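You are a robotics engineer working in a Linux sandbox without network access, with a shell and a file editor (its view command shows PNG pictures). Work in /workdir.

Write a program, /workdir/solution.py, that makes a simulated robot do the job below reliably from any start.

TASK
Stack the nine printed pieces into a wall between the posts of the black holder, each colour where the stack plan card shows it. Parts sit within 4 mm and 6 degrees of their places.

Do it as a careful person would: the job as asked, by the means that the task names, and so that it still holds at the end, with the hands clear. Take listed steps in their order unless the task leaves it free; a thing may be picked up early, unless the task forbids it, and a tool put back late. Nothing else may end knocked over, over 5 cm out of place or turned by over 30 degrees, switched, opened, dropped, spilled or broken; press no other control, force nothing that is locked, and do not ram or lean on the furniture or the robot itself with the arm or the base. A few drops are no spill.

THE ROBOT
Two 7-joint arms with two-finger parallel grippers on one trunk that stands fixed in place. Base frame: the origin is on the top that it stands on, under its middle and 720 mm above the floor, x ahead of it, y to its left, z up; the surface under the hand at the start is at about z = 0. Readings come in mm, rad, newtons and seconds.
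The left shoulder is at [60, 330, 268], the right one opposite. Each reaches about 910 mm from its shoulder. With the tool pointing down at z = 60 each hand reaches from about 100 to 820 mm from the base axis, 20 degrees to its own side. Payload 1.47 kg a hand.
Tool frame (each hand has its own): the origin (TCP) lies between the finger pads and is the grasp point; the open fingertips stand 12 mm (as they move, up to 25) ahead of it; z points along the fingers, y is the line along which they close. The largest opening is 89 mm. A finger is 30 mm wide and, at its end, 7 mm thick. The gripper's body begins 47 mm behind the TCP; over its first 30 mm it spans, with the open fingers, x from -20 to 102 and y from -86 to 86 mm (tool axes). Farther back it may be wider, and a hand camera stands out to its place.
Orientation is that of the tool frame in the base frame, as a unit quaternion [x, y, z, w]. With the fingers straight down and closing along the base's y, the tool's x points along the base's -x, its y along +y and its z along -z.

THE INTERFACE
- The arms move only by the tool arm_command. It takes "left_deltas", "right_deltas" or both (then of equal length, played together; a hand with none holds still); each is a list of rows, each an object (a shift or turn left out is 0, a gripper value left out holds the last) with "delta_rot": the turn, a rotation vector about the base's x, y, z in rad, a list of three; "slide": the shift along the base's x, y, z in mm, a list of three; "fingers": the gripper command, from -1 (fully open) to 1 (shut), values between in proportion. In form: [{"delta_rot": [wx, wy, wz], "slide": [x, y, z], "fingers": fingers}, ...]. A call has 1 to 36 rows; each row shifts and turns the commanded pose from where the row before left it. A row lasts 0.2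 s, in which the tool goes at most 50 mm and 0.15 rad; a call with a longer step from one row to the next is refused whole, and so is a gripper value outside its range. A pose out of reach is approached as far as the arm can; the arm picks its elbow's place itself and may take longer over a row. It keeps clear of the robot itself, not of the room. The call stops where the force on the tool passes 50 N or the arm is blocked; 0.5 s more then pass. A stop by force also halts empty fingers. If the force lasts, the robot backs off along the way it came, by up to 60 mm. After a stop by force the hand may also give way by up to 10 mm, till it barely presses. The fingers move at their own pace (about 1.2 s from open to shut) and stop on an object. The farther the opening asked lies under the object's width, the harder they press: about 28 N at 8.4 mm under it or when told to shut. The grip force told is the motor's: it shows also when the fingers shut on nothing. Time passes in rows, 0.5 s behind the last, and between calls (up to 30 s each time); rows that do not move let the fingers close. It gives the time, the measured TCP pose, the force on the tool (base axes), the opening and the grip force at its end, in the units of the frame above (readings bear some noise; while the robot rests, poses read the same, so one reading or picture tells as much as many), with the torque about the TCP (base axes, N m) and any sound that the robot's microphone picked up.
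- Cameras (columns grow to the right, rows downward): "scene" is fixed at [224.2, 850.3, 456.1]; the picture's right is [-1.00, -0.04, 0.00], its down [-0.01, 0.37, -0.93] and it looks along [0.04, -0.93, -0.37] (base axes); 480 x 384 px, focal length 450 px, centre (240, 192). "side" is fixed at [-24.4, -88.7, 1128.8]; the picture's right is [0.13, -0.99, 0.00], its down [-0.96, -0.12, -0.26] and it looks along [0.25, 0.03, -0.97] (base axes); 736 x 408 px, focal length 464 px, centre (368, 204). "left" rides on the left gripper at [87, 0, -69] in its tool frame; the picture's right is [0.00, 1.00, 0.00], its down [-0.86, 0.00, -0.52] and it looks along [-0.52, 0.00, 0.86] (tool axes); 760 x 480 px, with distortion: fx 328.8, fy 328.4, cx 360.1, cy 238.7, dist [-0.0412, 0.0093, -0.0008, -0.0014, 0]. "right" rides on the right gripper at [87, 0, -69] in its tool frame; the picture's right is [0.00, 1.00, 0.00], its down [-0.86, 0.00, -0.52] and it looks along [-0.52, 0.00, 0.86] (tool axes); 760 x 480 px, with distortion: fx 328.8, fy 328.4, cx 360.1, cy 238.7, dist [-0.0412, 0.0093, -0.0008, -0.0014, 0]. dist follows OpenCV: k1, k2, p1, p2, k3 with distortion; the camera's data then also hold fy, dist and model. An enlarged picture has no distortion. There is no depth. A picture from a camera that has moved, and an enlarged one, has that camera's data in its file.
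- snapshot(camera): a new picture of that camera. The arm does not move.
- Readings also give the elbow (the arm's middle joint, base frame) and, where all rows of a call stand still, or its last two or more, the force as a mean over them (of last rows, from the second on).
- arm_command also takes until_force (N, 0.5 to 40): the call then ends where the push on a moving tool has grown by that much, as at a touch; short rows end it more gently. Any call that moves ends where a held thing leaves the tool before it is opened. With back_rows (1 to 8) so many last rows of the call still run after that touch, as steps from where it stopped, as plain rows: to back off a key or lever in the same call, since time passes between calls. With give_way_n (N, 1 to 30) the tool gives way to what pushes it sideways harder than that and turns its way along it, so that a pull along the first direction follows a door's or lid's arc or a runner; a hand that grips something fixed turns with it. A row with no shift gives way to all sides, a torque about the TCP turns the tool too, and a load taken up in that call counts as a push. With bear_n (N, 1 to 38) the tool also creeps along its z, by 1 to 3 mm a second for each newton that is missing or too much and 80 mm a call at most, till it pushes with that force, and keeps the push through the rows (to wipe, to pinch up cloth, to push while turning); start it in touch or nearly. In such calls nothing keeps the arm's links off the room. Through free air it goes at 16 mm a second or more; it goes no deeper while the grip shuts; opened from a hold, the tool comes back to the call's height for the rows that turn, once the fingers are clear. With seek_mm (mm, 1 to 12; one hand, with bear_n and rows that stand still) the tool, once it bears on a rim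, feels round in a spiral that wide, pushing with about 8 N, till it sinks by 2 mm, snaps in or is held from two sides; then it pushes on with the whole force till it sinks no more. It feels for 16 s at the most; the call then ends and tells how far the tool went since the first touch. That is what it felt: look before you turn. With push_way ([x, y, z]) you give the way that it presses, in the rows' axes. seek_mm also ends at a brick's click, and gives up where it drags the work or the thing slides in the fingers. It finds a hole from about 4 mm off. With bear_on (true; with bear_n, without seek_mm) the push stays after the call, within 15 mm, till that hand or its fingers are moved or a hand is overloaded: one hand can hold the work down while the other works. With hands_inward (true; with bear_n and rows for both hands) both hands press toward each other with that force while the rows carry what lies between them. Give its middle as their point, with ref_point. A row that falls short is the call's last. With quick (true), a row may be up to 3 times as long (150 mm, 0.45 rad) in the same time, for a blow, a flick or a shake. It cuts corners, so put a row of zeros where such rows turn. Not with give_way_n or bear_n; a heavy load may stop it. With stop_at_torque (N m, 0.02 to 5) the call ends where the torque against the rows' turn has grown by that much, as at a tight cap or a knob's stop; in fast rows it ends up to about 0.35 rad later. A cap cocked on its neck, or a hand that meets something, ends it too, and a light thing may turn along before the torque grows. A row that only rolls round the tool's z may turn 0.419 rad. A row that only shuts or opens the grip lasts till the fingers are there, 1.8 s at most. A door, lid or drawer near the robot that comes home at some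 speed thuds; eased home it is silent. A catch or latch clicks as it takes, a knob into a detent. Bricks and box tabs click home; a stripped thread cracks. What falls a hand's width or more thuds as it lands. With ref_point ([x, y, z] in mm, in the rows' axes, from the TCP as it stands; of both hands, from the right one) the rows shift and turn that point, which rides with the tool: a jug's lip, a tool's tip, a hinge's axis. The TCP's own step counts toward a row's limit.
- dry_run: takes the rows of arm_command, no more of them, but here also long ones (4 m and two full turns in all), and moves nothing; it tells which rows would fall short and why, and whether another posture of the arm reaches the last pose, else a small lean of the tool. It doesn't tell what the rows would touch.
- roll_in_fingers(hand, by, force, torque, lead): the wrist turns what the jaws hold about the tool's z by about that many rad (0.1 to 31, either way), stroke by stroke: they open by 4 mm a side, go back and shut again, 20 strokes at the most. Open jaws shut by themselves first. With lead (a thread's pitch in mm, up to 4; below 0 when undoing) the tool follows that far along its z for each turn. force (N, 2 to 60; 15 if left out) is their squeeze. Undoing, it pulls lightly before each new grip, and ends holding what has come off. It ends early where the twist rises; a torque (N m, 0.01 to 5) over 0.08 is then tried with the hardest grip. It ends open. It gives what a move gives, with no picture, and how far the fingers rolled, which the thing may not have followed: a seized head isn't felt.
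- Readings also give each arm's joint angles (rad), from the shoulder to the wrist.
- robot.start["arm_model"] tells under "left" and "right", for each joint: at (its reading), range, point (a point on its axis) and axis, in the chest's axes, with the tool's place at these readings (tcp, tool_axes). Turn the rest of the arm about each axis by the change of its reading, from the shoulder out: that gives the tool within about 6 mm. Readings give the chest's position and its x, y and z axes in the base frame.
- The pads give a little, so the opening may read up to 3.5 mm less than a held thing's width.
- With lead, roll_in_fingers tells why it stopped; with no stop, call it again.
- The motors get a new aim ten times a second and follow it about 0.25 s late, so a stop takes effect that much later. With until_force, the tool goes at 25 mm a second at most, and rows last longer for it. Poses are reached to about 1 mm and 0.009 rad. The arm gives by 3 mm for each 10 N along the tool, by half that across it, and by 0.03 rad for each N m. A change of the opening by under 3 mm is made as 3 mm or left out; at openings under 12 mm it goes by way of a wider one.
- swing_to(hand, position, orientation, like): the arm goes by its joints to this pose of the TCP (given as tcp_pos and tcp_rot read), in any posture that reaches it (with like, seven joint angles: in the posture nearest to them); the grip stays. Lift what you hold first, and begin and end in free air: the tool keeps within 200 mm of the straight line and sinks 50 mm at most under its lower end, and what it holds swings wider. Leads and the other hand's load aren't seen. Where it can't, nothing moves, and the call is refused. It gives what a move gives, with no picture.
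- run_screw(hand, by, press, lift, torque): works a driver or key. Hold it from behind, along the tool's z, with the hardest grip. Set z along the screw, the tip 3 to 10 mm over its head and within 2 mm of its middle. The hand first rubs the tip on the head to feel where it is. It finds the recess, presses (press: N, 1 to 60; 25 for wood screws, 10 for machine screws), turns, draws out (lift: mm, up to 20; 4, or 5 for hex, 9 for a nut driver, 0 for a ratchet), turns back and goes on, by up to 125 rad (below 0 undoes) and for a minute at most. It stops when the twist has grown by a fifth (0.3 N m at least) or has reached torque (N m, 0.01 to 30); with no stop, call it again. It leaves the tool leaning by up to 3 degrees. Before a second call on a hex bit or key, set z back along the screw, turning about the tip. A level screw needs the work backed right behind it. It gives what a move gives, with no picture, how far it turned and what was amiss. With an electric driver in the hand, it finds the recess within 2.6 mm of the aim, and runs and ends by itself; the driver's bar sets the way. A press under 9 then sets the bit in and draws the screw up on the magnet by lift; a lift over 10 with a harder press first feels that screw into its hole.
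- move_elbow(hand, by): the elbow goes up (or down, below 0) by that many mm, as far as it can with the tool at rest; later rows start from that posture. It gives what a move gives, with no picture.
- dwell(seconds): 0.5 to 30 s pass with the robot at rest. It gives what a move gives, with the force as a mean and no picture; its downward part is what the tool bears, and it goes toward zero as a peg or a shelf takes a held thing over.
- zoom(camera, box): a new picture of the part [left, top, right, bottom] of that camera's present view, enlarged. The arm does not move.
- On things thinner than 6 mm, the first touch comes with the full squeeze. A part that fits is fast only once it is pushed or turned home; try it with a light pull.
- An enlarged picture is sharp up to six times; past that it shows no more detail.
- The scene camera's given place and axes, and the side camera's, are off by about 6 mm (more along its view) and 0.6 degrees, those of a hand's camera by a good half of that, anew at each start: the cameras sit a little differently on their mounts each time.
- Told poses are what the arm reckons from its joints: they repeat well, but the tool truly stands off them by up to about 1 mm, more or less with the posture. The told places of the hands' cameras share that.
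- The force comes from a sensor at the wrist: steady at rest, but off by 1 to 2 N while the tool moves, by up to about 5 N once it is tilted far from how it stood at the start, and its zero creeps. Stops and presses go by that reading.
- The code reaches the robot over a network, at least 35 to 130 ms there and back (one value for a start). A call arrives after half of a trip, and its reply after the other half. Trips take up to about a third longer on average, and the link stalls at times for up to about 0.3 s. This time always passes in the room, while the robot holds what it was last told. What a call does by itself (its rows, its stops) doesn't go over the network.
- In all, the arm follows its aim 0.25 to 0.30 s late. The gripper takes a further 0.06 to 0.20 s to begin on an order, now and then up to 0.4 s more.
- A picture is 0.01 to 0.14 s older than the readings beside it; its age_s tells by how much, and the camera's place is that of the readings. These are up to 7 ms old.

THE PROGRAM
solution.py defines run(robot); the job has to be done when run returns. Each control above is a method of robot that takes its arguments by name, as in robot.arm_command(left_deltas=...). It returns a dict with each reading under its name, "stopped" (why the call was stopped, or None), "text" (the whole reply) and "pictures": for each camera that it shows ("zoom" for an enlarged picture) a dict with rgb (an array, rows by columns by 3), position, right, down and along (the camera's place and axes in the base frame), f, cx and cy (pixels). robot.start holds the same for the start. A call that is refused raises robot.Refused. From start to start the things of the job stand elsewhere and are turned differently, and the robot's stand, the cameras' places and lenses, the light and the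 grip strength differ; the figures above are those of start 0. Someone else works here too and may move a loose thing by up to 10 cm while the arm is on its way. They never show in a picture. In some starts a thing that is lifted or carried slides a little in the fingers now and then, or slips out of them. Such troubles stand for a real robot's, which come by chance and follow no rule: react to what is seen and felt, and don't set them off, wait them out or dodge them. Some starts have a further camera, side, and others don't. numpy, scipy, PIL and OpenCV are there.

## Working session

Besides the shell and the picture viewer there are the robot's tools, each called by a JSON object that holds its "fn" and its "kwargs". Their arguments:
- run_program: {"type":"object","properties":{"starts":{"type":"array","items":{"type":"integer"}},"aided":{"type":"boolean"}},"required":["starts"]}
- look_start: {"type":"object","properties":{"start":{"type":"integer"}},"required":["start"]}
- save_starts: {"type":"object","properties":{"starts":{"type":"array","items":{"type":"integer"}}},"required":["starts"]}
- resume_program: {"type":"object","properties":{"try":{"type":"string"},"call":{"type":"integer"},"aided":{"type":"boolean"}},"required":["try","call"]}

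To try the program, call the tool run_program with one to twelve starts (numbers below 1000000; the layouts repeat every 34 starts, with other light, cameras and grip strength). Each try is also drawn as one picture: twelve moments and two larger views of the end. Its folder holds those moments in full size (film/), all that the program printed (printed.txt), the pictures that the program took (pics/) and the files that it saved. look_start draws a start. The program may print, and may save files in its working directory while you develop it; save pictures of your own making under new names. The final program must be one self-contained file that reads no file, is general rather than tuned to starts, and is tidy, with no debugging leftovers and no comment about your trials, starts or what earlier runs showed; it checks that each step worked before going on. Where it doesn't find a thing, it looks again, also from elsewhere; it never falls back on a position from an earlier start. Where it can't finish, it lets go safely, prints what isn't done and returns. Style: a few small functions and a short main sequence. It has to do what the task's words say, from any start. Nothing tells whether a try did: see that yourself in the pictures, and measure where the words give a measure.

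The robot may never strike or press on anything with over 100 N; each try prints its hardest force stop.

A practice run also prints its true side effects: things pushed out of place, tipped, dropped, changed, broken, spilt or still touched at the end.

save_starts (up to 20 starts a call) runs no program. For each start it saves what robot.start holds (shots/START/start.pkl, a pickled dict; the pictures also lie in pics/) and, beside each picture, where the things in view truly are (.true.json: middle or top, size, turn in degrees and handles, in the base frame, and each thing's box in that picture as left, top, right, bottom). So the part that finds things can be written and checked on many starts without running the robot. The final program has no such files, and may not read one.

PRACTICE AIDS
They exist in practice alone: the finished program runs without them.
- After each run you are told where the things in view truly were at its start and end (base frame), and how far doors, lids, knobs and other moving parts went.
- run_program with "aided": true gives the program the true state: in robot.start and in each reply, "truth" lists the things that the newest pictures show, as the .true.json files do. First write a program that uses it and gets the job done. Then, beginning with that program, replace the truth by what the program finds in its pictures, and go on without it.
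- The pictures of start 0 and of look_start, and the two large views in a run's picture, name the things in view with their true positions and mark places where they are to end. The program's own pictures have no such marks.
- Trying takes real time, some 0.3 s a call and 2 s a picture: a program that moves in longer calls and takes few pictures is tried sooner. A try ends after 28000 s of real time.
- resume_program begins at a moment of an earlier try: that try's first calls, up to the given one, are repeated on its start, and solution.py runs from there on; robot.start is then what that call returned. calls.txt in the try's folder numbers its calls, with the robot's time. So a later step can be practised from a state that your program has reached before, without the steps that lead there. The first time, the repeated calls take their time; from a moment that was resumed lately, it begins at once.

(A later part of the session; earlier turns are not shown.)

```bash
cd /workdir && ls runs runs/008_start0 && cat dev/show.py dev/t2.py dev/t4.py && head -120 runs/008_start0/trace.txt
```

```text
runs:
003_start0
004_start0
005_start0
007_start0
008_start0
008_start4
009_start0

runs/008_start0:
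calls.txt
film
film.png
log.pkl
pics
printed.txt
solution.py
trace.txt
from lib import *
# show.py run start cols scale idx...
g=Log(sys.argv[1],sys.argv[2]);ims=[]
idx=[i for a in sys.argv[5:] for i in ([j for j,e in enumerate(g.L) if a in e['where']] if a[0].isalpha() else range(int(a.split('-')[0]),int(a.split('-')[-1])+1))]
for i in idx:
    v=g.at(i);im=cv2.resize((255*np.clip(v.rgb[...,::-1]/255,0,1)**.8).astype('u1'),None,fx=float(sys.argv[4]),fy=float(sys.argv[4]),interpolation=cv2.INTER_AREA)
    cv2.putText(im,f"{i} {g.e['where'][-22:]}",(4,im.shape[0]-6),0,.5,(255,255,255),1);ims.append(im)
sheet(ims,int(sys.argv[3]))
from lib import *
L=pickle.load(open('dev/layouts.pkl','rb'))
def setq(arm,q): arm.swing(q); arm.robot.swings-=1
for s in map(int,sys.argv[1:]):
    if s not in L: continue
    rb=Fake(pickle.load(open(f'shots/{s}/start.pkl','rb')));sc=Scene(rb);sc.card.pose,sc.holder.pose=L[s];th=truth(s)
    sc.pieces=building_order(PLAN)
    for p in sc.pieces: p.pose=true_pose(p,th[p.colour])
    sc.area=Delaunay(np.vstack([corners(p.solids).reshape(-1,3)[:,:2] for p in sc.pieces+[sc.card]]+[a.shoulder[:2] for a in sc.arms]))
    for a in sc.arms: a.home=choose_home(sc,a)
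    out='';t0=time.time();tp=0
    for p in sc.pieces:
        G=make_grips(p.shape);out+=' '+p.colour[:2]+':'
        try:
          for k in range(5):
            t=time.time();m=plan_move(sc,p,G);tp+=time.time()-t;arm=m.arm;make_room(sc,arm)
            wall=m.target is None;tg=sc.holder.pose@p.slot if wall else m.target
            T0=(p.pose@m.grip['pose'])[None];T1=(tg@m.grip['pose'])[None];q0=arm.solve(T0)[0];q1=arm.solve(T1)[0]
            out+='%s%d/%d'%(arm.name[0].upper() if wall else arm.name[0],*[round(np.degrees(np.arccos(-T[0,2,2]*.99999))) for T in(T0,T1)])
            arm.readings[arm.name+'_gripper_width']=m.grip['width']+PLAY
            travel(sc,arm,arm.solve(T0@shift(z=-BACK_OFF),q0)[0][0]);arm.readings[arm.name+'_gripper_width']=m.grip['width']
            setq(arm,arm.solve(shift(z=LIFT)@T0,q0)[0][0]);p.pose=shift(z=LIFT)@p.pose
            travel(sc,arm,arm.solve(way_out(sc,p,wall)[-1]@T1,q1)[0][0],p)
            setq(arm,arm.solve(T1@shift(z=-BACK_OFF),q1)[0][0]);p.pose=tg
            if wall: break
        except Trouble as e: out+='!!'+str(e)
        p.seated=True;p.pose=sc.holder.pose@p.slot
    print(s,'%.0f/%.0fs'%(tp,time.time()-t0),rb.swings,out,flush=True)
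from lib import *
np.set_printoptions(precision=1,sign=' ',floatmode='fixed')
_eo=edge_offsets;SKIP=0
def edge_offsets(view,thing,others,reach):
    p,n,o,z=_eo(view,thing,others,reach)
    return p,n,o,z+SKIP*is_inside(p+4*n,grown(view.blockers,1)) if len(p) else z
import lib;lib.edge_offsets=edge_offsets
for st in(0,4):
  g=Log(8,st);Hh={0:(281.78,-50.15,-89.94),4:(331.7,299.18,-90.03)}[st]
  MC={0:[[-0.59,-0.44,1.53,-0.04,0.05,0.31],[0.36,0.44,1.88,0.04,-0.04,-0.05]],4:[[0.09,0.08,0.78,-0.02,-0.03,-0.28],[-0.12,-0.01,2.13,-0.08,-0.07,-0.29]]}[st]
  for i,e in enumerate(g.L):
    if 'wall/check_hold' not in e['where']: continue
    e['holder']=shift(*Hh[:2])@turn('z',Hh[2]);e['mount']=e['mount']@nudged(np.eye(4),np.array(MC[e['arm']=='right'])/[1,1,1,57,57,57]);out=[]
    for SKIP,pitch in((0,.08),(.7,.08),(.7,.005)):
        v=g.at(i);sc=g.sc;p=g.piece;arm=g.arm
        fr={t:FIXED if t is sc.holder else freedom(t.pose,np.array(IN_WALL)*3) for t in sc.wall()}
        fr[p]=freedom(arm.pose,(4,1.5,4,.006,pitch,.006))
        adjust([v],fr,arm_error=np.array(ARM_ERROR),reaches=(5,3,2,1.5,1.5))
        h=inverse(arm.pose)@v.told@inverse(v.pose)@p.pose
        out+=[np.r_[centre(p)-g.truth[p.colour]['centre'],D(e['hold'],h)[4]]]
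    print(st,i,p.colour[:3],arm.name[0],*out)
  #1 right swing_to t=7/6 w=88.8 F=[-0.1 -0.2  0.2]  
  #2 left swing_to t=9/8 w=88.8 F=[ 0.2  0.  -0.2]  
  #3 pic 0 snapshot survey/calibrate/look_at
  #4 left swing_to t=16/14 w=88.8 F=[ 0.1 -0.1  0.2]  
  #5 pic 1 snapshot survey/calibrate/look_at
  #6 left swing_to t=19/19 w=88.8 F=[ 0.2  0.4 -0.2]  
  #7 pic 2 snapshot survey/calibrate/look_at
MOUNT left [ 1.4   1.23 -3.01  0.12  0.06 -0.35] holder [281.52 -50.7    0.     0.04  -0.03 -89.63]
  #8 left swing_to t=23/25 w=88.8 F=[-0.1  0.   0.3]  
  #9 left swing_to t=26/27 w=88.8 F=[ 0.  -0.1 -0.1]  
  #10 right swing_to t=28/28 w=88.8 F=[-0.2 -0.1  0.2]  
  #11 right swing_to t=30/29 w=88.8 F=[-0.2 -0.6 -0.3]  
  #12 pic 3 snapshot survey/calibrate/look_at
  #13 right swing_to t=37/36 w=88.8 F=[ 0.5 -0.3  0.5]  
  #14 pic 4 snapshot survey/calibrate/look_at
  #15 right swing_to t=40/41 w=88.8 F=[ 0.3 -0.5 -0.2]  
  #16 pic 5 snapshot survey/calibrate/look_at
MOUNT right [-4.05 -1.2  -2.6   0.06  0.21  0.02] holder [282.25 -49.63   0.01   0.05  -0.04 -89.99]
PLAN teal left cost 18.3 at [460.88 144.17  13.49] tilt 30 w 27.0 -> [462.22 210.39  55.74] 60
  #17 right swing_to t=46/49 w=88.8 F=[-0.3  0.1  0.3]  
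  #18 right swing_to t=48/50 w=88.8 F=[-0.1 -0.3  0.3]  
  #19 left arm_command t=50/51 w=43.2 F=[ 0.1 -0.1 -0.2]  
  #20 left swing_to t=52/52 w=43.2 F=[-0.3  0.1 -0.2]  
  #21 left swing_to t=54/54 w=43.2 F=[ 0.3  0.1 -0.1]  
  #22 pic 6 snapshot pick
  #23 left arm_command t=55/57 w=43.2 F=[ 0.   0.  -0.3]  
      slide [-0.48 -7.18 -8.67] err [-0.22 -0.02 -0.03  0.36  0.31  0.08]
  #24 left arm_command t=58/59 w=43.2 F=[ 0.   0.2 -0.5]  
      slide [ 10.03 -28.33 -51.93] err [ 0.07 -0.77 -1.07 -0.24 -0.15  0.  ]
  #25 left arm_command t=60/61 w=27.2 F=[-0.1  0.  -0.3]  
  #26 left arm_command t=61/62 w=27.2 F=[-0.1  0.2 -0.7]  
      slide [ 0.  0. 50.] err [-0.3  0.2  0.   0.   0.   0. ]
  #27 left swing_to t=64/65 w=27.2 F=[ 0.  0. -1.]  
  #28 left swing_to t=66/68 w=27.2 F=[-0.1  0.  -0.9]  
  #29 pic 7 snapshot set_on_table/check_hold
      hold change [ 0.17 -0.2   1.31  0.04 -1.37 -0.11] reckon [-0.  0.  0.  0. -0. -0.]
  #30 left arm_command t=67/71 w=27.2 F=[-0.1  0.  -1.2]  
      slide [  0.    -0.23 -44.33] err [ 0.2  -0.57 -0.27  0.02 -0.17 -0.16]
  #31 left arm_command t=69/73 w=27.2 F=[ 0.1  0.2 -0.3] stopped in row 6 (left hand): the force on the tool changed by as much as was asked; the commanded pose now lies on the row's line, as far along as the tool got 
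      slide [-0.2   0.57 -6.73] err [-0.2   0.33  2.13 -0.01  0.27 -0.22]
  #32 left arm_command t=71/75 w=43.2 F=[-0.1  0.2 -0.6]  
  #33 left arm_command t=72/76 w=43.2 F=[ 0.   0.2 -1. ]  
      slide [11.86 59.32 35.23] err [ 0.64  0.48 -0.13  0.    0.    0.  ]
  #34 pic 8 snapshot set_on_table
PLAN teal left cost 11.6 at [460.6  207.83  55.74] tilt 0 w 27.0 -> [422.23 190.38  55.69] 0
  #35 left swing_to t=77/83 w=43.2 F=[-0.5  0.1 -0.4]  
  #36 left swing_to t=79/84 w=43.2 F=[ 0.   0.2 -0.3]  
  #37 pic 9 snapshot pick
PLAN teal left cost 11.7 at [460.6  207.83  55.74] tilt 0 w 27.0 -> [442.23 130.38  55.7 ] 0
  #38 left swing_to t=84/92 w=43.2 F=[ 0.   0.3 -0.1]  
  #39 left swing_to t=86/93 w=43.2 F=[-0.3 -0.1  0. ]  
  #40 pic 10 snapshot pick
  #41 left arm_command t=87/96 w=43.2 F=[0.3 0.  0.2]  
      slide [ -0.03   0.31 -10.07] err [-0.77 -0.41  0.37 -0.05 -0.5   0.06]
  #42 left arm_command t=91/99 w=43.2 F=[-0.1  0.   0. ]  
      slide [  0.76   0.42 -60.37] err [-0.96  0.58 -1.03 -0.   -0.01  0.06]
  #43 left arm_command t=92/100 w=27.2 F=[-0.2  0.3  0.3]  
  #44 left arm_command t=94/102 w=27.2 F=[-0.7  0.  -0.3]  
      slide [ 0.  0. 50.] err [ 0.1   0.2  -0.5  -0.06  0.25  0.  ]
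  #45 left swing_to t=96/104 w=27.2 F=[-0.4 -0.1 -0.4]  
  #46 pic 11 snapshot set_on_table/check_hold
      hold change [-2.43  0.31 -2.73 -0.1  -0.57  0.03] reckon [-0.  0. -0.  0. -0. -0.]
  #47 left arm_command t=97/107 w=27.2 F=[-0.2 -0.1 -0.3]  
      slide [ -0.53   0.67 -44.13] err [-0.67  0.73  0.23  0.11 -0.13  0.07]
  #48 left arm_command t=100/109 w=27.2 F=[ 0.2 -0.2  0.3] stopped in row 7 (left hand): the force on the tool changed by as much as was asked; the commanded pose now lies on the row's line, as far along as the tool got 
      slide [ 0.67 -0.73 -7.23] err [ 0.53 -0.27  1.13 -0.41  0.28 -0.04]
  #49 left arm_command t=101/110 w=43.2 F=[ 0.  -0.1  0. ]  
  #50 left arm_command t=102/111 w=43.2 F=[-0.1 -0.2  0. ]  
      slide [ 0.35  0.52 70.  ] err [-0.35  0.68 -0.3   0.    0.    0.  ]
  #51 pic 12 snapshot set_on_table
PLAN teal left cost 14.3 at [442.23 130.38  55.7 ] tilt 60 w 27.0 -> [442.23 190.38  13.71] 30
  #52 left swing_to t=106/116 w=43.2 F=[0.  0.  0.2]  
  #53 left swing_to t=109/118 w=43.2 F=[ 0.  -0.1 -0.7]  
  #54 pic 13 snapshot pick
  #55 left arm_command t=111/121 w=43.2 F=[ 0.  -0.1 -0.6]  
      slide [ -2.98 -10.08  -4.77] err [-0.22  0.38  0.37 -0.25  0.06 -0.15]
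  #56 left arm_command t=114/123 w=43.2 F=[-0.1 -0.1 -0.8]  
      slide [-12.72 -50.7  -30.37] err [-0.78 -1.4  -0.03  0.27  0.09  0.18]
  #57 left arm_command t=116/124 w=27.5 F=[ 0.1  0.  -0.7]  
  #58 left arm_command t=117/126 w=27.5 F=[ 0.  -0.1 -1. ]  
      slide [ 0.  0. 50.] err [-1.   0.8 -0.3  0.   0.   0. ]
  #59 left swing_to t=121/130 w=27.2 F=[ 0.2 -0.2 -0.5]  
  #60 left swing_to t=123/132 w=27.2 F=[-0.1 -0.6 -1. ]  
  #61 pic 14 snapshot set_on_table/check_hold
      hold change [-1.83 -0.9   1.53 -0.15 -1.2  -0.25] reckon [-0. -0.  0. -0.  0. -0.]
  #62 left arm_command t=124/135 w=27.2 F=[-0.3 -0.4 -0.7]  
      slide [ -0.08  -0.51 -44.25] err [-0.42 -0.89 -0.75 -0.05  0.03  0.25]
  #63 left arm_command t=126/137 w=27.2 F=[ 0.  -0.2  0. ] stopped in row 6 (left hand): the force on the tool changed by as much as was asked; the commanded pose now lies on the row's line, as far along as the tool got 
      slide [ 0.42  0.89 -6.25] err [ 0.38 -0.19  2.75  0.1   0.01  0.24]
  #64 left arm_command t=127/138 w=43.2 F=[-0.1 -0.3 -0.2]  
  #65 left arm_command t=129/139 w=43.2 F=[-0.2 -0.2 -0.2]  
      slide [ 9.59 33.82 60.53] err [-0.09 -0.12 -0.23 -0.09 -0.07  0.02]
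  #66 pic 15 snapshot set_on_table
PLAN teal left cost 4.2 at [440.93 188.47  13.7 ] tilt 0 w 27.0 -> wall 0
  #67 left swing_to t=134/145 w=43.2 F=[-0.5  0.  -0.2]  
  #68 pic 16 snapshot pick
  #69 left arm_command t=135/148 w=43.2 F=[-0.1 -0.4 -0.1]  
      slide [  0.18   0.99 -10.2 ] err [ 0.02  0.61 -0.1   0.02  0.16  0.01]
  #70 left arm_command t=139/150 w=43.2 F=[-0.1 -0.1  0. ]  
      slide [ -0.02  -0.61 -59.9 ] err [ 0.42  0.51 -0.   -0.    0.   -0.08]
  #71 left arm_command t=140/151 w=27.2 F=[-0.4 -0.2  0.1]  
  #72 left arm_command t=142/152 w=27.2 F=[-0.2 -0.4 -0.4]  
      slide [ 0.  0. 50.] err [-0.2  -0.6   0.2   0.    0.    0.09]
  #73 left swing_to t=143/154 w=27.2 F=[-0.3 -0.3 -0.3]  
  #74 left swing_to t=144/155 w=27.2 F=[-0.2 -0.4 -0.4]  
  #75 pic 17 snapshot set_in_wall/check_hold
      hold change [ 0.99  1.2  -1.02  0.04  0.45  0.01] reckon [-0.66 -0.02 -0.41 -0.01  0.01  0.03]
      seat [ 0.  0. -0.  0.  0.  0.]
  #76 left arm_command t=146/158 w=27.2 F=[-0.5 -0.4 -0.1]  
      slide [ 59.57   0.38 -10.21] err [ 1.03  0.02 -0.09  0.09 -0.04  0.37]
  #77 left arm_command t=147/159 w=27.2 F=[-0.2 -0.4 -0.2]  
      slide [-1.03  7.98  0.09] err [-0.87 -0.08 -0.09  0.   -0.12 -0.11]
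  #78 pic 18 snapshot set_in_wall/check_hold
      hold change [ 1.01  1.38 -1.55  0.1   0.22  0.05] reckon [-0.85 -0.   -0.46  0.    0.01  0.03]
  #79 left arm_command t=148/161 w=27.2 F=[-0.1 -0.3 -0.2]  
      slide [  0.89   0.08 -12.41] err [ 0.21  0.12  0.41  0.09 -0.04 -0.11]
  #80 left arm_command t=150/163 w=27.2 F=[-0.3 -0.4  0.3] stopped in row 7 (left hand): the force on the tool changed by as much as was asked; the commanded pose now lies on the row's line, as far along as the tool got 
      slide [-0.21 -0.12 -7.41] err [ 0.31  0.12  1.41  0.09 -0.04 -0.11]
  #81 pic 19 snapshot set_in_wall/check_hold
      hold change [ 1.09  1.39 -1.78  0.08  0.73 -0.02] reckon [-0.77 -0.   -0.51 -0.    0.01  0.03]
```

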